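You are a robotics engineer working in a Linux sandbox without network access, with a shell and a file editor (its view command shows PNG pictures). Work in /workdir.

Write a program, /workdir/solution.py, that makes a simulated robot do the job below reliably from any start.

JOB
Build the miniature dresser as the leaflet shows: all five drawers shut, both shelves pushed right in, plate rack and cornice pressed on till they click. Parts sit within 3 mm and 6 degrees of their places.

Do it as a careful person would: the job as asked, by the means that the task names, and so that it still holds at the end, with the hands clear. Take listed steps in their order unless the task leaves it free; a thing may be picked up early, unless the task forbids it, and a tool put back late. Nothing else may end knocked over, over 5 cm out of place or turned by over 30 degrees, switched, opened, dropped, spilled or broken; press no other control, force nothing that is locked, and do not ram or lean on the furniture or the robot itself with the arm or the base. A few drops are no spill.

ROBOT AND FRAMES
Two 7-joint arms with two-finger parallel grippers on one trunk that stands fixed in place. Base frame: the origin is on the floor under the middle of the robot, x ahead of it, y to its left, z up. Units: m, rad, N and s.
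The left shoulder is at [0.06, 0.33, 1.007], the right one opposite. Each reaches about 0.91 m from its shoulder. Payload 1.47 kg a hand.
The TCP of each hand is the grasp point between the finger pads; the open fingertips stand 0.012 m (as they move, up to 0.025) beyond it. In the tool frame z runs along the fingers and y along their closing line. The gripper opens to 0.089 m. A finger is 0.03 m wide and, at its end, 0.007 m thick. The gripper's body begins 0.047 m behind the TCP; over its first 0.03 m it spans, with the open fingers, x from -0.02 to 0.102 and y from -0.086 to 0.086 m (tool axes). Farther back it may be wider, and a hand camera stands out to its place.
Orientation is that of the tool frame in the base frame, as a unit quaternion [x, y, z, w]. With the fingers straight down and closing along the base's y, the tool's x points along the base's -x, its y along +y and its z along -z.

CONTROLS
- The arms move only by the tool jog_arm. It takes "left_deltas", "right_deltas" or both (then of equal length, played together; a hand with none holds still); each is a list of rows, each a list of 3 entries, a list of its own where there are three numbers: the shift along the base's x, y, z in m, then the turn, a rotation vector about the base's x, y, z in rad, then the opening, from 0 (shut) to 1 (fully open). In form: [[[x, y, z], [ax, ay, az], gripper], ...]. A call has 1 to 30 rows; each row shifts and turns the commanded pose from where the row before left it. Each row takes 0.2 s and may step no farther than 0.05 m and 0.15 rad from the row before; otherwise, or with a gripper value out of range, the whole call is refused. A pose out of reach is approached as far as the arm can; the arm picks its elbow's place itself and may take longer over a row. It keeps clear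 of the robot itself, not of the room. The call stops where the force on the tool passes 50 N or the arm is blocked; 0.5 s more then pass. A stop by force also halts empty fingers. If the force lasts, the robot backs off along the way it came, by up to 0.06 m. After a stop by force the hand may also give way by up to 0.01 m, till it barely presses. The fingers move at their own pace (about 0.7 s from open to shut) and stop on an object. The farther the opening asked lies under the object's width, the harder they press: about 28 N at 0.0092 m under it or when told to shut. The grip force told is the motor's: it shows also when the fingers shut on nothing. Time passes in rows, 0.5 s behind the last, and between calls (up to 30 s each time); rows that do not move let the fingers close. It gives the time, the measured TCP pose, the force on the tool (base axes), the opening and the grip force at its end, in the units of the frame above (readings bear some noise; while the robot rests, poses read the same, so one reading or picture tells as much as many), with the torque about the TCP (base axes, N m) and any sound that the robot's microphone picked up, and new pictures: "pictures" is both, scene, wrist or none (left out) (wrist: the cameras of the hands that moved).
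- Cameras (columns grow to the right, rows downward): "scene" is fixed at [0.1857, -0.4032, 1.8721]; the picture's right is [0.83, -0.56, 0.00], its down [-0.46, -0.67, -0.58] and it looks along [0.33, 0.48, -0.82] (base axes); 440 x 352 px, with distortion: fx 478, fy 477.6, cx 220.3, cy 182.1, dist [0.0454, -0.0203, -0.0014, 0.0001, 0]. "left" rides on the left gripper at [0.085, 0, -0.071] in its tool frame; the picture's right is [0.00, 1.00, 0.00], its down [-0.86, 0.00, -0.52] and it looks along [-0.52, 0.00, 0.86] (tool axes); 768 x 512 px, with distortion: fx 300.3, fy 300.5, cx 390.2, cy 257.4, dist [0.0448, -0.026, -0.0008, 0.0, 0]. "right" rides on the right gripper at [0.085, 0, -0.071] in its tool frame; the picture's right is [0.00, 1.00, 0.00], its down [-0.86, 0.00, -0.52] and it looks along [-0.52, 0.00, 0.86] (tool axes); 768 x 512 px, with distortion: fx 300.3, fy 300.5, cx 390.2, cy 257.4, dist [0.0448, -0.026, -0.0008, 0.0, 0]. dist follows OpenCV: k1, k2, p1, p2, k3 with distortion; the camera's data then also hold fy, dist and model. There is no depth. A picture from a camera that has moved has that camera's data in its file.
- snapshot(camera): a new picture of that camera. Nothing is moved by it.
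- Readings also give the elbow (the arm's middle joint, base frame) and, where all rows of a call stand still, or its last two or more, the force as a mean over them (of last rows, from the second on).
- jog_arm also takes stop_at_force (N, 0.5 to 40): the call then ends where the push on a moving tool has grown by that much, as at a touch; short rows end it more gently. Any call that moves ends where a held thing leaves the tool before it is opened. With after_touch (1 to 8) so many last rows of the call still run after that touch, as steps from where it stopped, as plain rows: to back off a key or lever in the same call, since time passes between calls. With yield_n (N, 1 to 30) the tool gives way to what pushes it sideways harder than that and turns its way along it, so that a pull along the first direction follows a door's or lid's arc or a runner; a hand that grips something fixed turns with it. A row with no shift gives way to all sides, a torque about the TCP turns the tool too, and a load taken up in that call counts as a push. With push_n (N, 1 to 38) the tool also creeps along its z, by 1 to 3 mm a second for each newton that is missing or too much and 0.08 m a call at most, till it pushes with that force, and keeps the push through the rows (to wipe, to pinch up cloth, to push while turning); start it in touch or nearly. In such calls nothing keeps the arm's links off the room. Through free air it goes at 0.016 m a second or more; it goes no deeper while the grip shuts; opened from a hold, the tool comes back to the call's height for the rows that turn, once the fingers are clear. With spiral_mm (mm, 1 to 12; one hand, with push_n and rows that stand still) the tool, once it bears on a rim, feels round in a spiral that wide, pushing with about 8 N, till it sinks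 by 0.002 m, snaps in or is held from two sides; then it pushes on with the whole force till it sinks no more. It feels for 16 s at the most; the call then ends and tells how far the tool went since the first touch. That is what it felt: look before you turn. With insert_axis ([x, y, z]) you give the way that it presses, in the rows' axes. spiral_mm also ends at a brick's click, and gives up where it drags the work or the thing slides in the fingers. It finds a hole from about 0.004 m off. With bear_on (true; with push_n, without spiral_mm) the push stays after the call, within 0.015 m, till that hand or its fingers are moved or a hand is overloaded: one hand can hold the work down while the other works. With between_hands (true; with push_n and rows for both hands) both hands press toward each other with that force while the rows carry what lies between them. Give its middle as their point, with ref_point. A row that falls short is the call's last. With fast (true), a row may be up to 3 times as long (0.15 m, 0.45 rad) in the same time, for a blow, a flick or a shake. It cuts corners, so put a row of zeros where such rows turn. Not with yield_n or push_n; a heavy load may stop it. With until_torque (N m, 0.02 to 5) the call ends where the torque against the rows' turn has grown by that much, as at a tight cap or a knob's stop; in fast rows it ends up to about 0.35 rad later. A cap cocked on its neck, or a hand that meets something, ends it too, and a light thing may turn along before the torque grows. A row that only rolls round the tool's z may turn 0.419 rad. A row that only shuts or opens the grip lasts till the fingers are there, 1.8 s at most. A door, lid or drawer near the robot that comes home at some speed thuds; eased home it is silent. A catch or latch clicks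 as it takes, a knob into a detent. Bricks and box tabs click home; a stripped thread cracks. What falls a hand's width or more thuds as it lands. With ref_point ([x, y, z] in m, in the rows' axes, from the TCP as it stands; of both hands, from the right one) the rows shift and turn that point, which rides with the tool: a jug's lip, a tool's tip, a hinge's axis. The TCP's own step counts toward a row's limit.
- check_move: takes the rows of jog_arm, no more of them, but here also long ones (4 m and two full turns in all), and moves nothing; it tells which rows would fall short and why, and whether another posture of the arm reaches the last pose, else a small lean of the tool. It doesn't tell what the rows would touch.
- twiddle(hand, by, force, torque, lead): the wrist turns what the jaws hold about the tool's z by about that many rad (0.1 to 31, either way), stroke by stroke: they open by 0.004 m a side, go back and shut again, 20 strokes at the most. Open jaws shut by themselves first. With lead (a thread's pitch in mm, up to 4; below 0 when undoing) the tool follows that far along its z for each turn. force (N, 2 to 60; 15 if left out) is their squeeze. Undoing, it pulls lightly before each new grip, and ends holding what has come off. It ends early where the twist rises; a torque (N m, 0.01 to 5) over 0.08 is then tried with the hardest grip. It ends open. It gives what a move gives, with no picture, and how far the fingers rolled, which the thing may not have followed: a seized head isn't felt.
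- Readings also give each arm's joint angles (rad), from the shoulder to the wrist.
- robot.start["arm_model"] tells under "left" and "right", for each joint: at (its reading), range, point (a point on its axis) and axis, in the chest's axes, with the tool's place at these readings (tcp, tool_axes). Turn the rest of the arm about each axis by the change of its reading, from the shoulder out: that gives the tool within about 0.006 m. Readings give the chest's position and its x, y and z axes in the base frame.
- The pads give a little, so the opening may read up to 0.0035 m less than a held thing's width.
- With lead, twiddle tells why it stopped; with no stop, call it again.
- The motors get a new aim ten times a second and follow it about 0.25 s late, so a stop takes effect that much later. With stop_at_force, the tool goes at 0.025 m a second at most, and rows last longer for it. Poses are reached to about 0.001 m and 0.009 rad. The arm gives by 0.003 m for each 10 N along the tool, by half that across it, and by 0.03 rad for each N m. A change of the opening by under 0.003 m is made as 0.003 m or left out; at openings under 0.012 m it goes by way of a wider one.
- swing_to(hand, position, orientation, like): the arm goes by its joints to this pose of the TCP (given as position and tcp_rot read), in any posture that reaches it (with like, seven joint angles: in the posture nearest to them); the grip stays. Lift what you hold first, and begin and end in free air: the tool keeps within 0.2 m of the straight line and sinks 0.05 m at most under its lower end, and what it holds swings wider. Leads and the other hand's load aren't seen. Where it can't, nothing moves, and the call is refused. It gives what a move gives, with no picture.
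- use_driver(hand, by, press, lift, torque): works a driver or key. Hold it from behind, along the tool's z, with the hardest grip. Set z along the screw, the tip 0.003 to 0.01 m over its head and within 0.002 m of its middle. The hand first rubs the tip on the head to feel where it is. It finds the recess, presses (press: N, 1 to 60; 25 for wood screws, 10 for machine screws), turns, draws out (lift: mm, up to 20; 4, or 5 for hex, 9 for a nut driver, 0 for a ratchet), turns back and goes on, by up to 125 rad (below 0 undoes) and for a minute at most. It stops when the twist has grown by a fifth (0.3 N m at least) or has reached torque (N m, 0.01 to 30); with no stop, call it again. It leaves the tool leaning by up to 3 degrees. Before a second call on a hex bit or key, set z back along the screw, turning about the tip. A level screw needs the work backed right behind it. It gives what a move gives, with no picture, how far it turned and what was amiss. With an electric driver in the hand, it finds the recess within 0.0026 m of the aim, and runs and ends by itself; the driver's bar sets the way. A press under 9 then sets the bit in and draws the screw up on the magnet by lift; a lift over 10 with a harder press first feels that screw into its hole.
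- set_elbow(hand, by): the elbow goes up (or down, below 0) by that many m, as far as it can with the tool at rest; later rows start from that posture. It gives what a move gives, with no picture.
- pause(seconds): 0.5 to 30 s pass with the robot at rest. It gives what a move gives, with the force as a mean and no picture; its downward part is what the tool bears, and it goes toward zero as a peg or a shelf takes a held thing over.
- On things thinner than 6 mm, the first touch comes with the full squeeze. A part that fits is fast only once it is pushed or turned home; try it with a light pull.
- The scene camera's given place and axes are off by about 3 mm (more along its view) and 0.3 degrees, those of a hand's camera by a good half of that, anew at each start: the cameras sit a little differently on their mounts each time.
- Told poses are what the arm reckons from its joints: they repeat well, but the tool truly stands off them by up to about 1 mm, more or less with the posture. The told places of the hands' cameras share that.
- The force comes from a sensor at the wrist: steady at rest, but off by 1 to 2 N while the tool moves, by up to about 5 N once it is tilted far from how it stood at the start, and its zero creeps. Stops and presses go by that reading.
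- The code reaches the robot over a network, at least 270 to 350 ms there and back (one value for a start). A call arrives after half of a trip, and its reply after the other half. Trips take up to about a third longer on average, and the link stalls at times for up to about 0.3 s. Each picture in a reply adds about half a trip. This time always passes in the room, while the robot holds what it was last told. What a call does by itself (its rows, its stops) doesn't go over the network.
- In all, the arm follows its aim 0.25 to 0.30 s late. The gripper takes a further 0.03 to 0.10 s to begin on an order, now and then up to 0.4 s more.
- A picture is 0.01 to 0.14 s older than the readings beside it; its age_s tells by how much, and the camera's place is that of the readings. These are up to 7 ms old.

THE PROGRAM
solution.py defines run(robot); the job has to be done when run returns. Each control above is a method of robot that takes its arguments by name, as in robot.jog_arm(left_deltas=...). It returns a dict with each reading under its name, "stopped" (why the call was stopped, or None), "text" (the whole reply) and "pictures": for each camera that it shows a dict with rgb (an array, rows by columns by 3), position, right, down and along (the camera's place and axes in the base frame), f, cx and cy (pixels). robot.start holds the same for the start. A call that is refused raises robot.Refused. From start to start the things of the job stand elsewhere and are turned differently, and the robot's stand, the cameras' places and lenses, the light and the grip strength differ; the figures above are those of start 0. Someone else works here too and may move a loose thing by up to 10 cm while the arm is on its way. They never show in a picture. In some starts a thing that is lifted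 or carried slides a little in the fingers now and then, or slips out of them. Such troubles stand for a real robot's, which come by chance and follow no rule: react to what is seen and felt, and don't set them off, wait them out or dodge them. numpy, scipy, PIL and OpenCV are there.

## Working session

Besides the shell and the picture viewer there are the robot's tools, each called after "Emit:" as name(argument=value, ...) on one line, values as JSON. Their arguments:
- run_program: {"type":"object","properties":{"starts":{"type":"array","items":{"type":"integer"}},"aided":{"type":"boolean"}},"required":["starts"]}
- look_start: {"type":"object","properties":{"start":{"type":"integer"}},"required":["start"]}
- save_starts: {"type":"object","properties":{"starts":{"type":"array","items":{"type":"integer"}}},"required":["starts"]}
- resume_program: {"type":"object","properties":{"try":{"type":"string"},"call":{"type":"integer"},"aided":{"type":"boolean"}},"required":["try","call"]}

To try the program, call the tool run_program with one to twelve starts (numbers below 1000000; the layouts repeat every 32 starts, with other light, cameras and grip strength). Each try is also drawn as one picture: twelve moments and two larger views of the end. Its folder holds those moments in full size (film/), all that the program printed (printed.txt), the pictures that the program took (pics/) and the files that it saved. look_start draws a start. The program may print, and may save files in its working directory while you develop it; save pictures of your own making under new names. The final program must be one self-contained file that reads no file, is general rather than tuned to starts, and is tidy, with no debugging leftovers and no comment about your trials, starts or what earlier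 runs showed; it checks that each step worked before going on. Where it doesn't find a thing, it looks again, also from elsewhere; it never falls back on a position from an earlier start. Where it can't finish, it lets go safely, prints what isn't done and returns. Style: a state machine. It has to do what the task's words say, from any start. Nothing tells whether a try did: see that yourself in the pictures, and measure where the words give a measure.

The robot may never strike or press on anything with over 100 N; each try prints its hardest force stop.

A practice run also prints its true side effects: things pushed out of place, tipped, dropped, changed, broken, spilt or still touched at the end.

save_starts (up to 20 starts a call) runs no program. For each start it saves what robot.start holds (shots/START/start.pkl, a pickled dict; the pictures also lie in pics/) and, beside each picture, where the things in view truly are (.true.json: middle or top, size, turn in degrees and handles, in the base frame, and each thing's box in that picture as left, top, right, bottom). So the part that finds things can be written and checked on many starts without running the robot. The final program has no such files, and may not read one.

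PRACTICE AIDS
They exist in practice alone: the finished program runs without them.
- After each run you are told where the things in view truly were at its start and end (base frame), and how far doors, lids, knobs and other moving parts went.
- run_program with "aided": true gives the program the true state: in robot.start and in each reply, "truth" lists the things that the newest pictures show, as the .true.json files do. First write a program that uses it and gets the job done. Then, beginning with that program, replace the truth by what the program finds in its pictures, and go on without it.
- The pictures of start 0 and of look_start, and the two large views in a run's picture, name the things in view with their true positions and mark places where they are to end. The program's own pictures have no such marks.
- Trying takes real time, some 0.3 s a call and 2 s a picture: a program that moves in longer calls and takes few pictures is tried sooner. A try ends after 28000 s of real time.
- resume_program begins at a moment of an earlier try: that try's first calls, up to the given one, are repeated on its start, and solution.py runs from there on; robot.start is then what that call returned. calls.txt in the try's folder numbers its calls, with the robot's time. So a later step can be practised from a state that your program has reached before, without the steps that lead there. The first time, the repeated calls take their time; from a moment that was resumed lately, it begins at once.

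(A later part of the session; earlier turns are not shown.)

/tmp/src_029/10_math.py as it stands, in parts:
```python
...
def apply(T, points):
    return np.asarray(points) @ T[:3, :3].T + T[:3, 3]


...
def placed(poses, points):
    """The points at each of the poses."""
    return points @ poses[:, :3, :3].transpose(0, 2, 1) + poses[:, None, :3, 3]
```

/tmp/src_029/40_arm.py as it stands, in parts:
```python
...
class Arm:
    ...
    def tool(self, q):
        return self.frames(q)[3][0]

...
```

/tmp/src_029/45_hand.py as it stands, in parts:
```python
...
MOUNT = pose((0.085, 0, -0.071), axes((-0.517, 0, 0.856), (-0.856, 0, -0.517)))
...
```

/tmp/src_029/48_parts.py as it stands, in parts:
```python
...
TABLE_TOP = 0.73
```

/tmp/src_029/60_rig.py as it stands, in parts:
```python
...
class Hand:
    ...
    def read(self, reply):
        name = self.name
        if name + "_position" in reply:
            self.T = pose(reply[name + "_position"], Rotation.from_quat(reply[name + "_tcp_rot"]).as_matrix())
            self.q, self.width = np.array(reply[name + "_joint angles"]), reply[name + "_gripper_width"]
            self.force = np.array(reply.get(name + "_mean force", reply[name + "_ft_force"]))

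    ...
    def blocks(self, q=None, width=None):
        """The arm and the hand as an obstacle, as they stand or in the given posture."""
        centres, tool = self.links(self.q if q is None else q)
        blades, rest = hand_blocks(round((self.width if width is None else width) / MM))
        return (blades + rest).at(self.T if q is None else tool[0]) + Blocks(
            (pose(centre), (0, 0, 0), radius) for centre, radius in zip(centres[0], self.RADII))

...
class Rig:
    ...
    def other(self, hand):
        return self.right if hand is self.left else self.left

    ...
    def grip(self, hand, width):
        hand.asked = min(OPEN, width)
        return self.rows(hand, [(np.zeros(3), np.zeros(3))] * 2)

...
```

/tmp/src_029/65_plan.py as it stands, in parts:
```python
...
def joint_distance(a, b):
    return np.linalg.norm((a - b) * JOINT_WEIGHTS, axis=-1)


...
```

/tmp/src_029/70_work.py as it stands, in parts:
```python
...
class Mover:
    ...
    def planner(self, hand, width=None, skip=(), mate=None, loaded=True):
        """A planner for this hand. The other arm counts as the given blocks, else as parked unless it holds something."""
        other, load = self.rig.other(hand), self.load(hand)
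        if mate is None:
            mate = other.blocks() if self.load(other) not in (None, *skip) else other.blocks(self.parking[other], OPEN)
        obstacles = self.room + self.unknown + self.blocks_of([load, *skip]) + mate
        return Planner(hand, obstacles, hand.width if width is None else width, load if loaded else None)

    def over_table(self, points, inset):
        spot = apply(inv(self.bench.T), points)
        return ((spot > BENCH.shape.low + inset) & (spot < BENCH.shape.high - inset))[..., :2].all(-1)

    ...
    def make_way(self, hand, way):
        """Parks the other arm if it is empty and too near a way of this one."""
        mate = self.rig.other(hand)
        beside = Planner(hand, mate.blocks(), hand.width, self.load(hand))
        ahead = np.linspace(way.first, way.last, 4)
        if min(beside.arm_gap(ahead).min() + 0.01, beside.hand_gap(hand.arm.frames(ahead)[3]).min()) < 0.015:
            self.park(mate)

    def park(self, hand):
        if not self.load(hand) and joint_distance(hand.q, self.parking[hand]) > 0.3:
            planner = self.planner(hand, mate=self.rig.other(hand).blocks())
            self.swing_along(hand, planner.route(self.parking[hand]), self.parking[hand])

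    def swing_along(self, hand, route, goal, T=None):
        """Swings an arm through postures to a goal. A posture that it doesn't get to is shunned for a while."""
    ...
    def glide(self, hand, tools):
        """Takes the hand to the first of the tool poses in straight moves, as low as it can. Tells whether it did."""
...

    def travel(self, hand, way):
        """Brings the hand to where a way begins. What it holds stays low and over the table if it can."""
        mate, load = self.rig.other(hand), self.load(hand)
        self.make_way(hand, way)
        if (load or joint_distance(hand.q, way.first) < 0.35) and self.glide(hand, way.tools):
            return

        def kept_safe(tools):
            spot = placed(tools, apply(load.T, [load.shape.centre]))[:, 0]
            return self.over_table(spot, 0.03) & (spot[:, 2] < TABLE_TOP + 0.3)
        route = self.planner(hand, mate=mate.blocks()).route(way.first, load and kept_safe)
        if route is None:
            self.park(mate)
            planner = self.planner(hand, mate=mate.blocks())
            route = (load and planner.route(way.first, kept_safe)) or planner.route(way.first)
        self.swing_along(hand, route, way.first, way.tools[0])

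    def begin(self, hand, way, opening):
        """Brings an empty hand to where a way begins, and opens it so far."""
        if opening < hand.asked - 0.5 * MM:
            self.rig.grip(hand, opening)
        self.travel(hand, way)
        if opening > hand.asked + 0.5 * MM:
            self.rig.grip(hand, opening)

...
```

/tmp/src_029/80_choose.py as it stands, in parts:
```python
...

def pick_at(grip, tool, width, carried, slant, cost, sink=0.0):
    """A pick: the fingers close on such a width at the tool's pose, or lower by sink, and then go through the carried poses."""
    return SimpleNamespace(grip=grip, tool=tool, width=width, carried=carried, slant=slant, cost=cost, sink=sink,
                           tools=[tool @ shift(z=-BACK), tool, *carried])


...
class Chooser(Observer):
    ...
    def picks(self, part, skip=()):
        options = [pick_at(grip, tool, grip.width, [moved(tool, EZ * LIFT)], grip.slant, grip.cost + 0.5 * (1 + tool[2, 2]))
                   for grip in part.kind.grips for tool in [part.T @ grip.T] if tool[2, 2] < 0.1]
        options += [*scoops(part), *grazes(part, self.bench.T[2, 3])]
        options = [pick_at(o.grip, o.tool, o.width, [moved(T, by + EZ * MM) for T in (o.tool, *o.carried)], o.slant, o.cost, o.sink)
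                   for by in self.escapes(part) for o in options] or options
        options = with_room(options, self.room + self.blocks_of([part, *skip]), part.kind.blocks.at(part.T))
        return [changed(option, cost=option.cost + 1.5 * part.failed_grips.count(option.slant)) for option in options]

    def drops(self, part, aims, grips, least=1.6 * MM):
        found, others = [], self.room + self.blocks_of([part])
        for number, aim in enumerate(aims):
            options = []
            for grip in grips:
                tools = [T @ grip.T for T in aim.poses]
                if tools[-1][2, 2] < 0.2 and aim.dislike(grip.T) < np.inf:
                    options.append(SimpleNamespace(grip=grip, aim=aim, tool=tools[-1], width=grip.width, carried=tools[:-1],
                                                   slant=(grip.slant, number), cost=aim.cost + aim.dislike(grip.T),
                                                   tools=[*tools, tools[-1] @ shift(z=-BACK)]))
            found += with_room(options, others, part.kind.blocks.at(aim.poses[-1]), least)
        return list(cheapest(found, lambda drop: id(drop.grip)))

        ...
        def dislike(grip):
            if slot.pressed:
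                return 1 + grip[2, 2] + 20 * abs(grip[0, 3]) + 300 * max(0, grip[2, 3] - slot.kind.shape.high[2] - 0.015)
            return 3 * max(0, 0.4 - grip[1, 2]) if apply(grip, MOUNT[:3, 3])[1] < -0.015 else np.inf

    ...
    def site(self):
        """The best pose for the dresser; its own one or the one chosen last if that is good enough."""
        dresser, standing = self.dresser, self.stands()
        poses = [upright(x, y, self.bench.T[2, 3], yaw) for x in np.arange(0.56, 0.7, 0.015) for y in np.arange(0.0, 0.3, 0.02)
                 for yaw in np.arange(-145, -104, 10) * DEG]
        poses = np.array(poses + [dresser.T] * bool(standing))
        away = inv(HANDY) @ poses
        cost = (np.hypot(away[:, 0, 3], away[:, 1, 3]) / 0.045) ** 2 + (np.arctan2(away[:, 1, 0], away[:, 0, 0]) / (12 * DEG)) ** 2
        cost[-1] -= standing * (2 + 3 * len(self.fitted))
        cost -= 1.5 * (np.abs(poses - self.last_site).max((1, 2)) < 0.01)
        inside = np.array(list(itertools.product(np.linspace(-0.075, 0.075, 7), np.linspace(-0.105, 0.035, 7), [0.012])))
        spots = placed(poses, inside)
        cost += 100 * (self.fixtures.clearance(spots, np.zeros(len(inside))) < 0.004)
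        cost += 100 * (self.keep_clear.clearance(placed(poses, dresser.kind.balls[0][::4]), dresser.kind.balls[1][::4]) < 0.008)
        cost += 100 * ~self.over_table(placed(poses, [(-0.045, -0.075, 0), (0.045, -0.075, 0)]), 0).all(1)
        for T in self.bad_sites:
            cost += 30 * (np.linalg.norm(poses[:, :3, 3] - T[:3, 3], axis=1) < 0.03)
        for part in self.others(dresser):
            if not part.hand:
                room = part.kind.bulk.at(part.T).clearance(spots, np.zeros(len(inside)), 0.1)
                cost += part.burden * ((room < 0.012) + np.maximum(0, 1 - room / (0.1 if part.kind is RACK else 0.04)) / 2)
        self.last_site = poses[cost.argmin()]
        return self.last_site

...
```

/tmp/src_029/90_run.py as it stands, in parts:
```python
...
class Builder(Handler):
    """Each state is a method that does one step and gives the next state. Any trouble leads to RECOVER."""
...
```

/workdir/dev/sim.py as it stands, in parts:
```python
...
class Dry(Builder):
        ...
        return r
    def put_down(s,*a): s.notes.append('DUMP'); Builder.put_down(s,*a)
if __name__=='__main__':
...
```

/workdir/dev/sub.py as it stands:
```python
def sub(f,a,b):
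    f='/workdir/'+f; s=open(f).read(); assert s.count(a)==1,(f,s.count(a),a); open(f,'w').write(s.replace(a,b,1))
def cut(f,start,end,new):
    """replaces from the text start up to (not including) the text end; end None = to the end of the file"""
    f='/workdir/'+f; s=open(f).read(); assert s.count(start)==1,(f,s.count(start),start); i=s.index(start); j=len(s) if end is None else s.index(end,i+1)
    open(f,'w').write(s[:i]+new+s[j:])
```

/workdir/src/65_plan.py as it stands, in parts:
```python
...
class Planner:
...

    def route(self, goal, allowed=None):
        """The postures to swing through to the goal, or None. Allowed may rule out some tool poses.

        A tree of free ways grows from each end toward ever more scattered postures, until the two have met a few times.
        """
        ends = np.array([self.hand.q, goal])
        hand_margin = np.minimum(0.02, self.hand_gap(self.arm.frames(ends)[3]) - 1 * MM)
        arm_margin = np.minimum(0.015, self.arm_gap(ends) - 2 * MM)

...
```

```bash
cd /workdir; cat src/48_parts.py; cat dev/lg.sh; cat dev/trace.py
```

```text
# ---------------------------------------------------------------- the parts (mm; x across, front toward -y, z up)

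class Kind:
    """A kind of part: its looks, its bulk, the ways in which it can lie and where it can be pinched.

    A pinch is the axis along which the fingers close, the box (mm) that they close on, a cost, and perhaps an angle by which
    axis and box are skewed about the part's upright, for a grip from corner to corner.
    Turned end for end about its middle (mm), a part looks nearly the same.
    """

    def __init__(self, name, solids, blocks, pinches=(), middle=(0, 0, 0), spacing=2.0):
        self.name, self.shape, self.blocks, self.pinches = name, Shape(solids, spacing), blocks, list(pinches)
        self.middle, self.bulk = np.array(middle) * MM, Blocks([(pose(self.shape.centre), self.shape.half, 0.0)])
        volumes = [ConvexHull(solid).volume for solid in self.shape.solids]
        self.weight_point = np.average([solid.min(0) + solid.max(0) for solid in self.shape.solids], 0, volumes) / 2

    def joined(self, other, seat):
        """This kind with a part of another kind fixed to it."""
        both = copy.copy(self)
        both.shape, both.blocks = self.shape.joined(other.shape, seat[:3, 3]), self.blocks + other.blocks.at(seat)
        both.bulk = self.bulk + other.bulk.at(seat)
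        if other is RACK:
            both.pinches = self.pinches + [(axis, limits + np.repeat(seat[:3, 3], 2) / MM, cost) for axis, limits, cost in other.pinches]
        for cached in ("corners", "balls", "grips", "rests"):
            vars(both).pop(cached, None)
        return both

    def corners(self):
        points = np.vstack(self.shape.solids)
        return points[ConvexHull(points).vertices]

    def balls(self):
        return self.blocks.balls(4 * MM, 12 * MM)

    def grips(self):
        return [grip for axis, limits, *rest in self.pinches for grip in grips_on(self, axis, np.reshape(limits, (3, 2)) * MM, *rest)]

    def laid(self, down):
        """Its pose on the plane z = 0 with this side down and its middle over the origin."""
        T = pose(R=axes(-np.asarray(down, float), EY if abs(down[1]) < 0.7 else EZ).T)
        middle = apply(T, self.shape.centre)
        return moved(T, (-middle[0], -middle[1], -apply(T, self.corners)[:, 2].min()))

    def rests(self):
        """The poses in which it stays lying, the upright one first."""
        found = [self.laid(-EZ)]
        for plane in facets(self.corners)[0]:
            T = self.laid(plane[:3])
            points, weight = apply(T, self.corners), apply(T, self.weight_point)
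            foot = ConvexHull(points[points[:, 2] < 0.3 * MM, :2]).equations
            steady = -(foot[:, :2] @ weight[:2] + foot[:, 2]).max() > 0.14 * weight[2]
            if steady and all(plane[:3] @ other[2, :3] > -0.99 for other in found):
                found.append(T)
        return found


def grips_on(kind, axis, limits, cost, skew=0.0):
    """The tool poses, in a part's frame, in which the pads get enough of a pinch and the hand clears the part.

    Grips with the same slant differ only in where they take hold.
    """
    closing, (u, v) = np.eye(3)[axis], [i for i in range(3) if i != axis]
    sizes, middle = np.ptp(limits, axis=1), limits.mean(1)
    width, most = sizes[axis], min(sizes[u], 0.028) * min(sizes[v], 0.028)
    spots = np.tile(middle, (24 * 24, 1))
    spots[:, [u, v]] += (np.array(list(itertools.product(np.arange(24), repeat=2))) - 11.5) / 24 * sizes[[u, v]]
    grips, frame = [], turned_about(np.eye(4), middle, EZ * skew)
    for angle in np.arange(24) * 15 * DEG:
        R = axes(np.cos(angle) * np.eye(3)[u] + np.sin(angle) * np.eye(3)[v], closing)
        local = (spots - middle) @ R
        span = np.abs(local[:, 0]).max() + 8 * MM
        for side in np.linspace(-span, span, 2 * int(np.ceil(span / min(0.012, span / 5))) + 1):
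            under = np.abs(local[:, 0] - side) < 0.014
            for depth in local[under, 2].min() + np.array([5.3, 9, 12, 16, 21, 27]) * MM if under.any() else ():
                held = under & (local[:, 2] < depth - 1 * MM) & (local[:, 2] > depth - 0.037)
                share = min(1, held.mean() * sizes[u] * sizes[v] / most)
                if share > 0.18 and (R[2, 2] < -0.3 or not skew):
                    lever = np.linalg.norm((spots[held].mean(0) - kind.weight_point)[[u, v]])
                    for flip in (0, np.pi):
                        T = frame @ pose(middle + R @ (side, 0, depth - tip(width)), R) @ turn(EZ * flip)
                        grips.append(SimpleNamespace(T=T, width=width, slant=(axis + skew, round(width / MM), angle, flip),
                                                     cost=cost + 2.5 * (1 - share) ** 2 + 20 * lever))
    poses = np.array([grip.T for grip in grips])
    centres, radii = (np.concatenate(pair) for pair in zip(*(hand_balls(round(width / MM + more)) for more in (4, 10))))
    free = np.min([kind.blocks.clearance(placed(poses @ shift(z=-back), centres), radii, 0.004) for back in (0, 0.02)], 0)
    return [grip for grip, room in zip(grips, free) if room > 1.2 * MM]


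def both_sides(*solids):
    return [*solids, *((mirrored(points), colour) for points, colour in solids)]


def make_base():
    green, top = "green", "yellow"
    solids = [(box(-58.8, 58.8, -25.5, 25.5, 64.2, 70), top), (box(-60.1, 60.1, -22.5, 20.5, 11, 14), green),
              (box(-60.1, 60.1, -22.5, 20.5, 41, 44), green), (box(-60.1, 60.1, -22.5, 20.5, 61, 64.2), green),
              (box(-1.5, 1.5, -22.5, 20.5, 14, 41), green), (box(-60.1, 60.1, 20.5, 23.5, 11, 64.2), green),
              (box(-60.1, 60.1, -20.7, -17.7, 4, 11), green)]
    solids += both_sides((box(58.8, 63.3, -25.5, 0.2, 64.2, 70), top), (box(58.8, 63.3, 18.7, 25.5, 64.2, 70), top),
                         (box(63.3, 68.1, -25.5, 25.5, 64.2, 70), top), (box(60.1, 64, -22.5, 23.5, 0, 64.2), green),
                         (box(19, 22, -22.5, 20.5, 44, 61), green))
    return Kind("base", solids, Blocks.of((-64, 64, -22.5, 23.5, 0, 64), (-68, 68, -25.5, 25.5, 64, 70)),
                [(1, (-35, 35, -25.5, 25.5, 64, 70), 0), (1, (-35, 35, -22.5, 23.5, 11, 14), 3),
                 (2, (-64, -60, -22, 23, 0, 70), 3), (2, (60, 64, -22, 23, 0, 70), 3)], (0, 0, 35))


def make_drawer(name, w, h):
    def ring(radius, y):
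        return [(radius * np.cos(a), y, h / 2 + radius * np.sin(a)) for a in np.arange(4) * np.pi / 2 + np.pi / 4]
    solids = [(box(-w, w, 0, 3.2, 0, h), "beige"), (box(3.1 - w, w - 3.1, 3.2, 39.3, 0, 2.5), "beige"),
              (hull(box(-w, w, 39.3, 39.3, 0, h), box(1.3 - w, w - 1.3, 42.4, 42.4, 1.2, h - 1.3)), "beige"),
              *both_sides((box(w - 3.1, w, 3.2, 39.3, 0, h), "beige")), (hull(ring(2.9, -2.8), ring(2.9, -6.2)), "brown")]
    blocks = Blocks.of((-w, w, 0, 3.2, 0, h), (-w, w, 39.3, 42.4, 0, h), (-w, 3.1 - w, 0, 42.4, 0, h),
                       (w - 3.1, w, 0, 42.4, 0, h), (-w, w, 0, 42.4, 0, 2.5), (-2.5, 2.5, -6.3, 0, h / 2 - 2.5, h / 2 + 2.5))
    pinches = [(0, (-w, w, 0, 39, 0, h), 0), (1, (-w, w, 0, 42.4, 1, h - 1), 0.5), (2, (-w, w, 0, 39, 0, h), 1)]
    corner = np.hypot(w, 21.2)
    pinches += [(0, (-corner, corner, 20.7, 21.7, 0, h), 5, side * np.arctan2(21.2, w)) for side in (1, -1)]
    return Kind(name, solids, blocks, pinches, (0, 21.2, h / 2), 1.5)


def make_rack():
    def runner(z0, z1, flare0, flare1):
        return hull(box(58, 61, -14, -14, z0 + flare0, z1 - flare1), box(58, 61, -11.6, 11, z0, z1)), "green"
    solids = [(box(-61, 61, 11, 14, 0, 96), "white"), (box(-58, 58, -14, -11, 87, 96), "green")]
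    solids += both_sides((box(61, 64, -14, 14, 0, 96), "green"), runner(0, 30.1, 0, 1.1), runner(33.8, 58.1, 1.1, 1.1),
                         runner(61.8, 96, 1.1, 0), (hull(box(59, 63, -9, 9, -4, 0), box(60.2, 61.8, -7.8, 7.8, -6, -6)), "green"))
    blocks = Blocks.of((-64, -58, -14, 14, 0, 96), (58, 64, -14, 14, 0, 96), (-61, 61, 11, 14, 0, 96),
                       (-58, 58, -14, -11, 87, 96), (-63, -59, -9, 9, -6, 0), (59, 63, -9, 9, -6, 0))
    pinches = [(1, (-50, 50, -14, 14, 87, 96), 0), (1, (-50, 50, 11, 14, 0, 96), 0.5),
               (1, (-64, -58, -14, 14, 10, 96), 1), (1, (58, 64, -14, 14, 10, 96), 1),
               (0, (-64, -58, -14, 11, 10, 80), 1), (0, (58, 64, -14, 11, 10, 80), 1)]
    return Kind("plate rack", solids, blocks, pinches, (0, 0, 48))


def make_shelf():
    solids = [(hull(box(-60.6, 60.6, 0, 22, 0, 3.1), box(-59.6, 59.6, 24.3, 24.3, 0, 3.1)), "yellow"),
              (box(-57, 57, 0, 3, 3.1, 11), "green")]
    return Kind("shelf", solids, Blocks.of((-60.6, 60.6, 0, 24.3, 0, 3.1), (-57, 57, 0, 3, 0, 11)),
                [(1, (-59, 59, 0, 24.3, 0, 3.1), 0), (2, (-57, 57, 0, 3, 0, 11), 0), (1, (-57, 57, 0, 3, 3.1, 11), 0.5),
                 (2, (-59, 59, 12, 24.3, 0, 3.1), 0.5)],
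                (0, 12.15, 1.5), 1.5)


def make_cornice():
    solids = [(hull(box(-65, 65, -15, 14, 0, 0), box(-70, 70, -20, 14, 5, 13)), "green"),
              (hull(box(-57.7, 57.7, -10.7, 10.7, -4, 0), box(-56.5, 56.5, -9.5, 9.5, -6, -6)), "tan")]
    return Kind("cornice", solids, Blocks.of((-70, 70, -20, 14, 0, 13), (-57.7, 57.7, -10.7, 10.7, -6, 0)),
                [(1, (-60, 60, -20, 14, 5, 13), 0), (2, (-56, 56, -9.5, 9.5, -6, 13), 0.5)], (0, -3, 9))


BASE, RACK, SHELF, CORNICE = make_base(), make_rack(), make_shelf(), make_cornice()
WIDE, SMALL = make_drawer("wide drawer", 28.85, 26.1), make_drawer("small drawer", 18.6, 16.15)
DRAWERS = (WIDE, SMALL)
KIT = {BASE: 1, RACK: 1, CORNICE: 1, SHELF: 2, WIDE: 2, SMALL: 3}


class Slot:
    """A part's place on the base, and the way along which it goes there; further out than free (mm) it is loose."""

    def __init__(self, name, kind, place, way, free):
        self.name, self.kind, self.seat, self.way, self.free = name, kind, pose(np.array(place) * MM), way, free * MM
        self.pressed = way[2] < 0
        self.nose = kind.corners[kind.corners @ way > (kind.corners @ way).max() - 1 * MM]

    def out(self, distance):
        return moved(self.seat, -distance * self.way)


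# In the order of the leaflet.
SLOTS = [Slot("left wide drawer", WIDE, (-30.75, -22.3, 14.4), EY, 42.4), Slot("right wide drawer", WIDE, (30.75, -22.3, 14.4), EY, 42.4),
         Slot("left small drawer", SMALL, (-41, -22.3, 44.4), EY, 42.4), Slot("middle small drawer", SMALL, (0, -22.3, 44.4), EY, 42.4),
         Slot("right small drawer", SMALL, (41, -22.3, 44.4), EY, 42.4), Slot("plate rack", RACK, (0, 9.5, 70), -EZ, 6),
         Slot("lower shelf", SHELF, (0, -3.8, 100.4), EY, 25), Slot("upper shelf", SHELF, (0, -3.8, 128.4), EY, 25),
         Slot("cornice", CORNICE, (0, 9.5, 166), -EZ, 6)]

# The table with the holders that are screwed to it, from the front left corner of its top.
BENCH = Kind("table", [(box(0, 520, -1320, 0, -28, 0), "blue"), (box(96, 201, -688, -564, 0, 4.5), "tan"),
                       (box(236, 284, -705.5, -545.5, 0, 4.5), "tan"), (box(91, 316, -874.5, -758, 0, 4.5), "tan"),
                       (box(131, 268, -1091, -914, 0, 4.5), "tan")], Blocks.of((0, 520, -1320, 0, -100, 0)), spacing=8.0)
HOLDERS = Blocks.of((96, 201, -688, -564, 0, 4.5), (102, 194, -668, -660, 0, 13), (102, 194, -592, -584, 0, 13),
                    (236, 284, -705.5, -545.5, 0, 4.5), (246, 274, -692.5, -680.5, 0, 12), (246, 274, -570.5, -558.5, 0, 12),
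                    (91, 316, -874.5, -758, 0, 4.5))
# The other kit, the walls, the window sill and the door's lever.
SURROUNDINGS = Blocks.of((102, 305, -860, -772, 0, 26), (131, 268, -1091, -914, 0, 30), (315, 470, -1095, -900, 0, 150),
                         (60, 330, -1320, -1110, 0, 130), (-1000, 600, 22, 200, -730, 1500), (535, 700, -1500, 100, -730, 1500),
                         (490, 600, -1500, -100, 110, 200), (-190, -70, -30, 50, 255, 325))
LEAFLET = Kind("leaflet", [(apply(turn(-30 * DEG * EX), box(-210, 210, 0, 1, 3, 300)), "white")],
               Blocks.of((-211, 211, -1, 12, 0, 302)).at(turn(-30 * DEG * EX)) + Blocks.of((-211, 211, 10, 170, 0, 6)), spacing=6.0)
LEAFLET_NEAR = [upright(0.3, y, 0, -90 * DEG) for y in (-0.38, -0.34, -0.42, -0.3, -0.46)]
# The robot's stand, its mast and its head, and a ceiling that keeps the arms off the scene camera.
STAND = Blocks.of((-200, 170, -470, 470, 600, 745), (-145, -55, -45, 45, 745, 1500), (-170, 30, -90, 90, 1450, 1700),
                  (-1000, 1000, -1500, 1500, 1700, 1800))
TABLE_TOP = 0.73
#!/bin/bash
# lg.sh RUN/START pattern before after [max]: compact excerpt of a log round the first matches
r=$(printf "%03d" ${1%/*}); grep -v "facing.*[0-9] $\|^PLAN" /workdir/runs/${r}_start${1#*/}/log.txt | sed -E 's/^ +//; s/ t=None//; s/small drawer/sm/g; s/wide drawer/wi/g; s/plate rack/rack/g; s/track //; s/  +/ /g; s/-0\.0/0/g; s/0\.0([] |])/0\1/g' | grep -m ${5:-1} -B$3 -A$4 -E "$2" | cut -c1-${W:-150}


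import pickle,time,traceback,base64,os
np.set_printoptions(precision=2,suppress=True,linewidth=200)
_T0=time.process_time(); _N=[0]; _W=[None]; _log=open('log.txt','w')
def log(*a): print(*a,file=_log,flush=True)
def _p(T): return '(%.3f %.3f %.3f y%.0f t%.0f)'%(*T[:3,3],heading(T[:,0])/DEG,np.arccos(np.clip(T[2,2],-1,1))/DEG)
def _d(A,B): o=offset(A,B); return '[%.1f %.1f %.1f|%.1f %.1f %.1f]'%(*(o[:3]/MM),*(o[3:]/DEG))
def _wrap(cls,name,after=None,before=None):
    f=getattr(cls,name)
    def g(self,*a,**k):
        b=before(self,*a,**k) if before else None
        r=f(self,*a,**k)
        if after: after(self,r,b,*a,**k)
        return r
    setattr(cls,name,g)
_calls=[0]
def _call(self,r,b,control,**k):
    _calls[0]+=1; t=self.reply['text']
    extra={x:v for x,v in self.reply.items() if 'sound' in x or 'hear' in x}
    snd=[l for l in t.split('\n') if any(w in l for w in('click','thud','sound','hear','crack'))]
    if r or snd or extra: log('    call',_calls[0],control,'STOP' if r else '',(r or '')[:0 if 'as much as was asked' in (r or '') else 200],snd,extra,[(h.force.round(1).tolist(),round(h.width/MM,1)) for h in self.hands])
_wrap(Rig,'call',_call)
_init=View.__init__
def _i(self,picture,*a,**k): _init(self,picture,*a,**k); self.picture=picture
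View.__init__=_i
_last=[None]
def _flush():
    if _last[0]:
        n,v=_last[0]; w=_W[0]
        pic={k:x for k,x in v.picture.items() if k!='rgb'}; pic['jpg']=cv2.imencode('.png',np.asarray(v.picture['rgb']))[1]
        pickle.dump(dict(pic=pic,camera=v.camera,tools=v.tools,screens=v.screens.rows,table=v.table,state=_state(w),truth=v.truth),open(f'v{n:03d}.pkl','wb')); _last[0]=None
def _state(w): return dict(parts=[(p.plain.name,p.T,p.hand,p.pinched,p.facing,p.twin) for p in w.parts],fitted={SLOTS.index(s):o for s,o in w.fitted.items()},done=[SLOTS.index(s) for s in w.done],truth=w.rig.reply.get('truth'),bench=w.bench.T,leaflet=w.leaflet.T,
    mounts=[h.mount for h in w.hands],tints=[h.tints for h in w.hands],asked=[h.asked for h in w.hands],q=[h.q for h in w.hands],T=[h.T for h in w.hands],width=[h.width for h in w.hands],
    parking=[w.parking[h] for h in w.hands],clicked=[SLOTS.index(s) for s in w.clicked],gone=w.gone,model=_W[1],calls=_calls[0])
def _snap(self,r,b,hand): _N[0]+=1; _last[0]=(_N[0],r); r.n=_N[0]; r.truth=self.rig.reply.get('truth')
_wrap(Observer,'snap',_snap,lambda s,h:_flush())
_KN={'dresser base':BASE,'wide dresser drawer':WIDE,'small dresser drawer':SMALL,'plate rack':RACK,'dresser shelf':SHELF,'dresser cornice':CORNICE}
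def _tr(s,part):
    T=s.where(part); c=apply(T,part.plain.shape.centre); tt=[t for t in s.rig.reply.get('truth') or [] if _KN.get(t['name']) is part.plain]
    if not tt: return ''
    t=min(tt,key=lambda t:np.linalg.norm(c-t['centre'])); d=np.linalg.norm(c-t['centre'])/MM; a=wrap(heading(T[:,0])-t['yaw']*DEG)/DEG*(t['tilt']<30); b=np.arccos(np.clip(T[2,2],-1,1))/DEG-t['tilt']
    return ' TRUTH off %.0fmm yaw %.0f tilt %.0f'%(d,a,b) if d>4 or abs(a)>4 or abs(b)>4 else ''
_wrap(Observer,'track',lambda s,r,b,part,view,**k:log('    track v%d'%view.n,part.kind.name,part.hand or '','' if r else 'FAILED',_d(b,part.T),'r%.2f'%rating(part,[view],s.hiding(part))+_tr(s,part)),lambda s,part,*a,**k:part.T)
_wrap(Observer,'tie',lambda s,r,b,view,part:log('    tie v%d'%view.n,part.kind.name,r,(view.camera-b)[:3,3]/MM),lambda s,view,part:view.camera)
_wrap(Observer,'weigh_facing',lambda s,r,b,part,views:(b[0]<3*DECIDED or b[0]!=part.facing) and log('    facing',part.kind.name,round(b[0]),'->',round(part.facing),'TURNED' if gap(b[1],part.T)[1]>1 else ''),lambda s,part,*a:(part.facing,part.T))
_wrap(Observer,'find',lambda s,r,b,*a:log('    found',[(p.kind.name,_p(p.T@pose(p.shape.centre)),round(p.facing)) for p in s.parts if p not in b]),lambda s,*a:list(s.parts))
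_wrap(Mover,'lose',None,lambda s,p:log('    LOSE',p.kind.name,_p(s.where(p)),'v',_N[0]))
def _mis(s,part,slot): return _d(s.dresser.T@slot.seat,s.where(part))+' left %.1f aside %.1f ang %.1f'%tuple(np.array(s.misfit(part,slot))/(MM,MM,DEG))
_wrap(Handler,'measure',lambda s,r,b,part,w=None:log('    measure v%d'%_N[0],_mis(s,part,s.slot),'dresser',_d(b,s.dresser.T)),lambda s,*a:s.dresser and s.dresser.T)
_wrap(Handler,'gauge',lambda s,r,b,slot,view:log('    gauge v%d'%view.n,slot.name,r and round(r/MM,1)))
_wrap(Handler,'bear',lambda s,r,b,hand,f:_calls[0]>b[2] and log('    bear',round(f),hand.name,'calls',_calls[0]-b[2],'df',hand.force-b[1],'moved',(hand.T-b[0])[:3,3]/MM,'aim',(hand.aim-hand.T)[:3,3]/MM),lambda s,hand,f:(hand.T,hand.force,_calls[0]))
_wrap(Handler,'relax',lambda s,r,b,hand:_calls[0]>b and log('    relax',hand.name,_calls[0]-b,hand.force),lambda s,hand:_calls[0])
_wrap(Handler,'lead_in',lambda s,r,b,*a:log('    lead_in',r,[h.force.round(1).tolist() for h in s.hands]))
_sw=Rig.swing
def _swing(self,hand,q,T=None,splits=2):
    q0=hand.q; n=_calls[0]
    try: r=_sw(self,hand,q,T,splits)
    except Blocked as e:
        o=self.other(hand); line=np.linspace(hand.q,q,9); P=Planner(hand,o.blocks(),hand.width)
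        log('    refused',hand.name,q0.round(2).tolist(),q.round(2).tolist(),o.q.round(2).tolist(),'armgap',P.arm_gap(line).min()*1000//1,'handgap',P.hand_gap(hand.arm.frames(line)[3],0.08).min()*1000//1,'now',hand.q.round(2).tolist(),str(e)[:30]); raise
    if _calls[0]>n+1 or joint_distance(hand.q,q)>0.2: log('    swing',hand.name,'calls',_calls[0]-n,'len %.2f dev %.2f'%(joint_distance(q0,q),joint_distance(hand.q,q)),q0.round(2).tolist(),q.round(2).tolist())
    return r
Rig.swing=_swing
def _tell(m):
    if not m: return 'NONE'
    p,d=m.pick,m.drop; f=lambda s:'-' if s is None else ','.join('%g'%round(x,2) for x in s)
    s='%s c%.1f pick %s g%s o%.0f'%(p.hand.name[0],m.cost,f(p.slant),(p.grip.T[:3,3]*1000).round(),p.opening*1000)
    if m.meeting: s+=' -> %s %s g%s at %s'%(d.hand.name[0],f(d.grip.slant),(d.grip.T[:3,3]*1000).round(),m.meeting.giving.tools[0][:3,3])
    return s+(' slot left %.0f'%(d.aim.left*1000) if d.aim.slot else ' table '+_p(d.aim.poses[-1]))+' o%.0f'%(d.opening*1000)
_wrap(Builder,'move_for',lambda s,r,b,part,site:log('    move',part.kind.name,_tell(r)))
_wrap(Chooser,'best_touch',lambda s,r,b,*a:log('    tips',r and (r.hand.name,round(float(r.cost),1),(inv(s.dresser.T)@r.tools[-1])[:3,2:].T*[[1],[1000]]) and '%s c%.1f %s %s'%(r.hand.name,r.cost,(inv(s.dresser.T)@r.tools[-1])[:3,2],(inv(s.dresser.T)@r.tools[-1])[:3,3]/MM)))
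_wrap(Handler,'close',lambda s,r,b,hand,lo,hi,name:log('    closed %.1f (%.1f..%.1f)'%(hand.width/MM,lo/MM,hi/MM),hand.force))
_wrap(Mover,'touch',lambda s,r,b,hand,T,force,*a:log('    touch',force,r,'moved %.1f short %.1f'%(gap(b,hand.T)[0]/MM,gap(T,hand.T)[0]/MM),hand.force),lambda s,hand,*a:hand.T)
_count=collections.Counter()
for _s in State:
    def _b(s,name=_s.name):
        _count[name]+=1
        log('%s %s call %d t=%s cpu %.0f'%(name,s.slot and s.slot.name,_calls[0],s.rig.reply.get('time'),time.process_time()-_T0))
        if s.bench and name in('PLAN','DELIVER','SEAT','CHECK'): pickle.dump(_state(s),open('s%04d.pkl'%_calls[0],'wb'))
        if len(s.done)>=STOP_AT or sum(_count.values())>MAX_STEPS: raise SystemExit
    if _s is not State.DONE: _wrap(Builder,'on_'+_s.name.lower(),None,_b)
_tinit=Trouble.__init__
def _ti(self,m): _tinit(self,m); log('  TROUBLE',m,'call',_calls[0],'v',_N[0])
Trouble.__init__=_ti
KINDS={k.name:k for k in KIT}
def restore(w,d):
    w.parking=dict(zip(w.hands,d['parking'])); w.furnish(d['bench'],d['leaflet'])
    for h,m,t,a in zip(w.hands,d['mounts'],d['tints'],d['asked']): h.mount,h.tints,h.asked=m,t,a
    for n,T,hand,pi,fa,tw in d['parts']:
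        p=Part(KINDS[n],T); p.hand,p.pinched,p.facing,p.twin=hand,pi,fa,tw; w.parts.append(p)
    w.done={SLOTS[i] for i in d['done']}; w.clicked={SLOTS[i] for i in d['clicked']}; w.gone=d['gone']; _calls[0]=d['calls']
    for i,o in d['fitted'].items(): w.fit(SLOTS[i],o)
STOP_AT,MAX_STEPS,RESUME,SKIP=99,250,None,0
def run(robot):
    d=RESUME and min((pickle.loads(base64.b64decode(x)) for x in RESUME.split()),key=lambda d:sum(np.abs(q-robot.start.get(n+'_joint angles',q)).sum() for n,q in zip(('left','right'),d['q'])))
    if d:
        st=dict(robot.start); st.update(d['model'])
        for n,T,q,wd in zip(('left','right'),d['T'],d['q'],d['width']):
            for k,v in (('position',T[:3,3]),('tcp_rot',Rotation.from_matrix(T[:3,:3]).as_quat()),('joint angles',q),('gripper_width',wd),('ft_force',np.zeros(3))): st.setdefault(n+'_'+k,v)
        robot.start.update(st)
    w=Builder(robot); _W[:]=[w,{k:robot.start[k] for k in('arm_model','chest position')}]
    if d:
        restore(w,d); w.on_orient=lambda:State.PLAN
    try: w.run()
    except SystemExit: pass
    except Exception: traceback.print_exc(file=_log); print(traceback.format_exc()[-700:])
    _flush(); print('done',len(w.done),'cpu %.0f'%(time.process_time()-_T0),'calls',_calls[0],'views',_N[0],[l[-8:] for l in w.rig.reply['text'].split('\n') if 'hardest' in l])
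```

```bash
cd /workdir; python3 - <<'E'
exec(open('/workdir/dev/sub.py').read())
sub('src/80_choose.py','''def pick_at(grip''','''def looks_over_table(tool):
    return apply(tool, MOUNT[:3, 3])[2] > TABLE_TOP + 0.015


def pick_at(grip''')
sub('src/80_choose.py','''for tool in [part.T @ grip.T] if tool[2, 2] < 0.1]''','''for tool in [part.T @ grip.T] if tool[2, 2] < 0.1 and looks_over_table(tool)]''')
sub('src/80_choose.py','''if tools[-1][2, 2] < 0.2 and aim.dislike(grip.T) < np.inf:''','''if tools[-1][2, 2] < 0.2 and looks_over_table(tools[-1]) and aim.dislike(grip.T) < np.inf:''')
sub('src/80_choose.py','''        cost += 100 * ~self.over_table(placed(poses, [(-0.045, -0.075, 0), (0.045, -0.075, 0)]), 0).all(1)
''','''        front = placed(poses, [(-0.045, -0.075, 0), (0.045, -0.075, 0)])
        cost += 100 * ~self.over_table(front, 0).all(1) + 3 * ~self.over_table(front, 0.035).all(1)
''')
cut('src/70_work.py','''    def travel(self, hand, way):''','''    def begin(self''','''    def route(self, hand, goal, wariness=None):
        """The postures that lead to a goal, or None. Given a wariness, a load stays low, and the higher it is the further over the table."""
        load = self.load(hand)

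        def kept_safe(tools):
            spot = placed(tools, apply(load.T, [load.shape.centre]))[:, 0]
            height = spot[:, 2] - TABLE_TOP
            return self.over_table(spot, 0.025 + wariness * height[:, None]) & (height < 0.3)
        return self.planner(hand, mate=self.rig.other(hand).blocks()).route(goal, load and wariness and kept_safe)

    def travel(self, hand, way):
        """Brings the hand to where a way begins."""
        load = self.load(hand)
        self.make_way(hand, way)
        if (load or joint_distance(hand.q, way.first) < 0.35) and self.glide(hand, way.tools):
            return
        route = self.route(hand, way.first, 0.35)
        if route is None:
            self.park(self.rig.other(hand))
            routes = (self.route(hand, way.first, wariness) for wariness in ((0.35, 0.05, None) if load else (None,)))
            route = next(filter(None, routes), None)
        self.swing_along(hand, route, way.first, way.tools[0])

''')
sub('src/70_work.py','''            planner = self.planner(hand, mate=self.rig.other(hand).blocks())
            self.swing_along(hand, planner.route(self.parking[hand]), self.parking[hand])''','''            self.swing_along(hand, self.route(hand, self.parking[hand]), self.parking[hand])''')
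E
dev/build.sh; cat dev/mock.py | head -30
cat >> dev/sim.py <<'E'
E
python3 - <<'E'
s=open('/workdir/dev/sim.py').read()
if 'def route' not in s:
    s=s.replace("    def put_down(s,*a)","""    def route(s,hand,goal,w=None):
        r=Builder.route(s,hand,goal,w)
        if s.load(hand): s.notes.append('r%s%s'%(w,'' if r else 'FAIL'))
        return r
    def put_down(s,*a)""")
    open('/workdir/dev/sim.py','w').write(s)
E
(OMP_NUM_THREADS=1 timeout 560 python3 dev/sim.py "[17,3,7]" > /tmp/a.txt 2>&1 &) ; OMP_NUM_THREADS=1 timeout 560 python3 dev/sim.py "[9,13,21]" > /tmp/b.txt 2>&1; cat /tmp/a.txt /tmp/b.txt
```

```text
2897 solution.py
exec(open('/workdir/dev/core.py').read())
import os
KN={'dresser base':BASE,'wide dresser drawer':WIDE,'small dresser drawer':SMALL,'plate rack':RACK,'dresser shelf':SHELF,'dresser cornice':CORNICE}
class Fake:
    def __init__(s,n): s.start=pickle.load(open(f'/workdir/shots/{int(n)%32}/start.pkl','rb'))
def truth_of(n):
    T={}
    for f in glob.glob(f'/workdir/shots/{n}/**/*.true.json',recursive=True):
        d=json.load(open(f)); d=d['things'] if isinstance(d,dict) else d
        for t in d: T[(t['name'],tuple(t['centre']))]=t
    return list(T.values())
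def true_pose(t):
    k=KN[t['name']]; T=upright(*t['centre'],t['yaw']*DEG)
    if t['tilt']>45: T=T@turn(EX*(90 if t['tilt']>80 else -t['tilt'])*DEG)
    return T@pose(-k.shape.centre)
def world(n,cls=None):
    r=Fake(n); w=(cls or Chooser)(r); f=f'/workdir/dev/bench_{n}.pkl'
    if os.path.exists(f): b=pickle.load(open(f,'rb'))
    else: w.find_table(r.start['pictures']); b=w.bench.T; b=upright(round((b[0,3]-.48)/.05)*.05+.48,round((b[1,3]-.56)/.05)*.05+.56,.73,0); pickle.dump(b,open(f,'wb'))
    f=f'/workdir/dev/found_{n}.pkl'
    w.furnish(b,pickle.load(open(f,'rb'))['leaflet'] if os.path.exists(f) else pickle.load(open(f'/workdir/dev/leaf_{n}.pkl','rb')))
    w.parts=[Part(KN[t['name']],true_pose(t)) for t in truth_of(n) if t['name'] in KN]
    for p in w.parts:
        if p.kind is not RACK: w.settle(p)
        elif n==4: p.T=pickle.load(open('/workdir/dev/rack4.pkl','rb'))
    return w
def tell(m):
    if not m: return 'NONE'
    p,d=m.pick,m.drop
    s='%s c%.1f pick%s g%s o%.0f'%(p.hand.name[0],m.cost,np.round(np.array(p.slant,float),2).tolist(),(p.grip.T[:3,3]*1000).round().tolist(),p.opening*1000)
The dresser is built.
17 9 cpu 132 t 877 ba>L wiL wiL smL smL sm>L r0.35 smL plR+ r0.35 r0.35 shR+ r0.35 r0.35 shR+ r0.35 coL r0.35
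The dresser is built.
3 9 cpu 108 t 830 ba>L wiL wi>L wiL sm>L smL smL r0.35 smL plR shR+ r0.35 shR+ r0.35 r0.35 coL
The dresser is built.
9 9 cpu 106 t 836 ba>L wiL ba>R wiL wiL NOBRACE sm>L r0.35 smL r0.35 smL smL plR shR+ r0.35 shR+ coR
The dresser is built.
13 9 cpu 106 t 890 wi>L co>L ba>L wiL wiL smL sm>L smL smL plR shR+ r0.35FAIL r0.35FAIL r0.05 shR+ coL
The dresser is built.
21 9 cpu 103 t 892 co>L ba>L wiL wiL sm>L smL smL smL plL shR+ r0.35 shR+ r0.35 r0.35 coL r0.35
```

```bash
cd /workdir; cat /tmp/a.txt; OMP_NUM_THREADS=1 timeout 560 python3 dev/sim.py "[9]" -v 2>&1 | cut -c1-220; grep -E "move |TROUBLE" runs/02[6-9]_start{9,41,73}/log.txt 2>/dev/null | cut -c1-200 | head -40
```

```text
The dresser is built.
17 9 cpu 132 t 877 ba>L wiL wiL smL smL sm>L r0.35 smL plR+ r0.35 r0.35 shR+ r0.35 r0.35 shR+ r0.35 coL r0.35
The dresser is built.
3 9 cpu 108 t 830 ba>L wiL wi>L wiL sm>L smL smL r0.35 smL plR shR+ r0.35 shR+ r0.35 r0.35 coL
The dresser is built.
7 9 cpu 110 t 830 ba>L wiL wiL smL r0.35 smL r0.35FAIL r0.35FAIL r0.05 smL r0.35FAIL r0.35FAIL r0.05 plR shR+ r0.35 shR+ r0.35 coL r0.35
   left wide drawer | base l c1.2 pick[1.0, 51.0, 4.97, 3.14] g[-3.0, 0.0, 79.0] o67 left 0 o67 8s
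   left wide drawer | base held 0s
   left wide drawer | wide drawer l c5.2 pick[0.0, 58.0, 4.97, 3.14] g[0.0, -4.0, 33.0] o74 left 21 o74 5s
   left wide drawer | wide drawer held 0s
   left wide drawer | base r c1.3 pick[1.0, 51.0, 4.45, 0.0] g[3.0, 0.0, 79.0] o67 left 0 o67 6s
   left wide drawer | base held 0s
   left wide drawer | wide drawer l c5.0 pick[0.0, 58.0, 4.97, 3.14] g[0.0, -4.0, 33.0] o74 left 21 o74 3s
   left wide drawer | wide drawer held 0s
   right wide drawer | wide drawer l c7.3 pick[0.0, 58.0, 4.71, 3.14] g[0.0, -7.0, 25.0] o74 left 21 o68 3s
   right wide drawer | wide drawer held 0s
   left small drawer | small drawer l c4.9 pick[0.0, 37.0, 4.97, 0.0] g[0.0, 24.0, 33.0] o53 left 0 o53 6s
   left small drawer | small drawer held 3s
   left small drawer | small drawer l c8.3 pick[0.0, 37.0, 4.71, 3.14] g[0.0, -2.0, 30.0] o53 left 21 o47 2s
   left small drawer | small drawer held 0s
   middle small drawer | small drawer l c6.2 pick[0.0, 37.0, 4.71, 3.14] g[0.0, -2.0, 30.0] o53 left 21 o47 3s
   middle small drawer | small drawer held 0s
   right small drawer | small drawer l c6.4 pick[0.0, 37.0, 4.71, 3.14] g[0.0, -2.0, 30.0] o53 left 21 o53 2s
   right small drawer | small drawer held 0s
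   plate rack | plate rack r c4.3 pick[0.0, 6.0, 5.24, 0.0] g[61.0, -23.0, 40.0] o22 left 0 o22 16s
   plate rack | plate rack held 0s
   lower shelf | shelf r c1.9 pick[1.0, 24.0, 4.71, 3.14] g[-11.0, 12.0, 22.0] o40 -> l [2.0, 11.0, 1.57, 3.14] g[31.0, -19.0, 6.0] at [ 0.63 -0.16  0.88] c9.5 left 0 o27 11s
   lower shelf | shelf held 3s
   lower shelf | shelf held 0s
   upper shelf | shelf r c2.6 pick[1.0, 24.0, 4.71, 0.0] g[11.0, 12.0, 22.0] o40 -> l [2.0, 11.0, 1.57, 3.14] g[-31.0, -19.0, 6.0] at [ 0.61 -0.16  0.86] c8.6 left 6 o21 7s
   upper shelf | shelf held 4s
   upper shelf | shelf held 0s
   cornice | cornice r c2.7 pick[1.0, 34.0, 4.45, 0.0] g[6.0, -3.0, 30.0] o50 left 0 o50 6s
   cornice | cornice held 0s
The dresser is built.
9 9 cpu 122 t 836 ba>L wiL ba>R wiL wiL NOBRACE sm>L r0.35 smL r0.35 smL smL plR shR+ r0.35 shR+ coR
runs/028_start41/log.txt:    move wide drawer l c3.6 pick 0,58,4.97,0 g[ 0. 20. 33.] o74 table (0.728 0.330 0.730 y-90 t0) o74
runs/028_start41/log.txt:    move wide drawer l c2.0 pick - g[ 0. 21. 32.] o68 table (0.728 0.330 0.730 y-90 t0) o74
runs/028_start41/log.txt:    move base l c0.7 pick 1,51,4.97,3.14 g[-3.  0. 79.] o67 table (0.620 0.060 0.730 y-125 t0) o67
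runs/028_start41/log.txt:    move base l c0.2 pick - g[-2. -0. 78.] o61 table (0.620 0.060 0.730 y-125 t0) o67
runs/028_start41/log.txt:    move wide drawer l c5.7 pick 0,58,4.97,3.14 g[ 0. -4. 33.] o74 slot left 21 o74
runs/028_start41/log.txt:    move wide drawer l c3.0 pick - g[-0. -4. 32.] o68 slot left 21 o74
runs/028_start41/log.txt:    move wide drawer l c7.3 pick 0,58,4.71,3.14 g[ 0. -7. 25.] o74 slot left 21 o68
runs/028_start41/log.txt:    move wide drawer l c4.0 pick - g[-0. -8. 24.] o68 slot left 21 o74
runs/028_start41/log.txt:  TROUBLE the right wide drawer can't be lined up call 144 v 43
runs/028_start41/log.txt:    move wide drawer l c4.4 pick - g[-3. -7. 23.] o68 slot left 21 o74
runs/028_start41/log.txt:  TROUBLE the right wide drawer can't be lined up call 158 v 50
runs/028_start41/log.txt:    move wide drawer l c3.6 pick - g[-1. -4. 29.] o68 table (0.734 0.377 0.730 y-135 t0) o74
runs/028_start41/log.txt:    move wide drawer NONE
runs/028_start41/log.txt:    move wide drawer l c5.7 pick 0,58,4.97,3.14 g[ 0. -4. 33.] o74 slot left 21 o74
runs/028_start41/log.txt:    move wide drawer l c2.7 pick - g[ 0. -5. 32.] o68 slot left 21 o74
runs/028_start41/log.txt:    move small drawer l c7.9 pick 0,37,4.97,3.14 g[ 0. -4. 30.] o53 slot left 21 o53
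runs/028_start41/log.txt:    move small drawer l c4.2 pick - g[-0. -3. 29.] o47 slot left 21 o53
runs/028_start41/log.txt:    move small drawer l c8.3 pick 0,37,4.71,3.14 g[ 0. -2. 30.] o53 slot left 21 o53
runs/028_start41/log.txt:    move small drawer l c4.2 pick - g[-0. -2. 29.] o47 slot left 21 o53
runs/028_start41/log.txt:    move small drawer l c6.2 pick 0,37,4.71,3.14 g[ 0. -2. 30.] o53 slot left 21 o47
runs/028_start41/log.txt:    move small drawer l c4.0 pick - g[-0. -2. 29.] o47 slot left 21 o53
runs/028_start41/log.txt:    move plate rack r c4.3 pick 0,6,5.24,0 g[ 61. -23.  40.] o22 slot left 0 o22
runs/028_start41/log.txt:    move plate rack r c1.6 pick - g[ 61. -23.  40.] o16 slot left 0 o22
runs/028_start41/log.txt:    move shelf r c2.3 pick 1,24,4.71,0 g[-11.  12.  22.] o40 -> l 2,11,1.83,0 g[ 36. -15.   6.] at [ 0.63 -0.15  0.88] slot left 6 o27
runs/028_start41/log.txt:    move shelf r c1.7 pick - g[-11.  12.  23.] o34 -> l 2,11,1.83,0 g[ 36. -15.   6.] at [ 0.63 -0.15  0.88] slot left 6 o27
runs/028_start41/log.txt:  TROUBLE the shelf has slipped out of the right hand call 428 v 99
runs/028_start41/log.txt:    move shelf r c2.3 pick 1,24,4.71,0 g[-11.  12.  22.] o40 -> l 2,11,1.83,0 g[ 36. -15.   6.] at [ 0.63 -0.15  0.88] slot left 6 o27
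runs/028_start41/log.txt:    move shelf r c1.7 pick - g[-11.  12.  23.] o34 -> l 2,11,1.83,0 g[ 36. -15.   6.] at [ 0.63 -0.15  0.88] slot left 6 o27
runs/028_start41/log.txt:    move shelf l c0.7 pick - g[ 36. -14.   5.] o21 slot left 6 o27
runs/028_start41/log.txt:    move shelf r c2.9 pick 2,3,4.45,3.14 g[ 5. 38.  2.] o19 -> l 2,11,1.31,0 g[-16. -17.   6.] at [ 0.63 -0.08  0.99] slot left 6 o21
runs/028_start41/log.txt:    move shelf r c1.7 pick - g[27. 55.  2.] o13 -> l 2,11,1.31,0 g[  5. -18.   6.] at [ 0.68 -0.    0.99] slot left 6 o21
runs/028_start41/log.txt:    move shelf r c1.7 pick - g[30. 62.  0.] o13 -> l 2,11,1.31,0 g[  5. -18.   6.] at [ 0.62 -0.21  0.99] slot left 6 o21
runs/028_start41/log.txt:    move shelf r c2.0 pick - g[ 9. 31.  2.] o13 -> l 2,11,1.31,3.14 g[-26. -18.   6.] at [ 0.63 -0.07  0.98] slot left 6 o21
runs/028_start41/log.txt:    move shelf l c1.2 pick - g[-25. -17.   5.] o21 slot left 6 o21
runs/028_start41/log.txt:    move cornice r c2.2 pick 1,34,4.45,0 g[ 6. -3. 30.] o50 slot left 0 o50
runs/028_start41/log.txt:    move cornice r c2.7 pick 1,34,4.45,0 g[ 6. -3. 30.] o50 slot left 0 o50
runs/028_start41/log.txt:    move cornice r c3.0 pick - g[ 6. -7. 37.] o44 slot left 0 o50
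runs/028_start41/log.txt:    move cornice r c3.5 pick - g[ 7. -2. 39.] o44 slot left 0 o50
runs/029_start73/log.txt:    move wide drawer l c3.7 pick 0,58,4.97,0 g[ 0. 20. 33.] o74 table (0.727 0.330 0.730 y-90 t0) o74
runs/029_start73/log.txt:    move wide drawer l c2.1 pick - g[ 0. 20. 33.] o68 table (0.727 0.330 0.730 y-90 t0) o74
```

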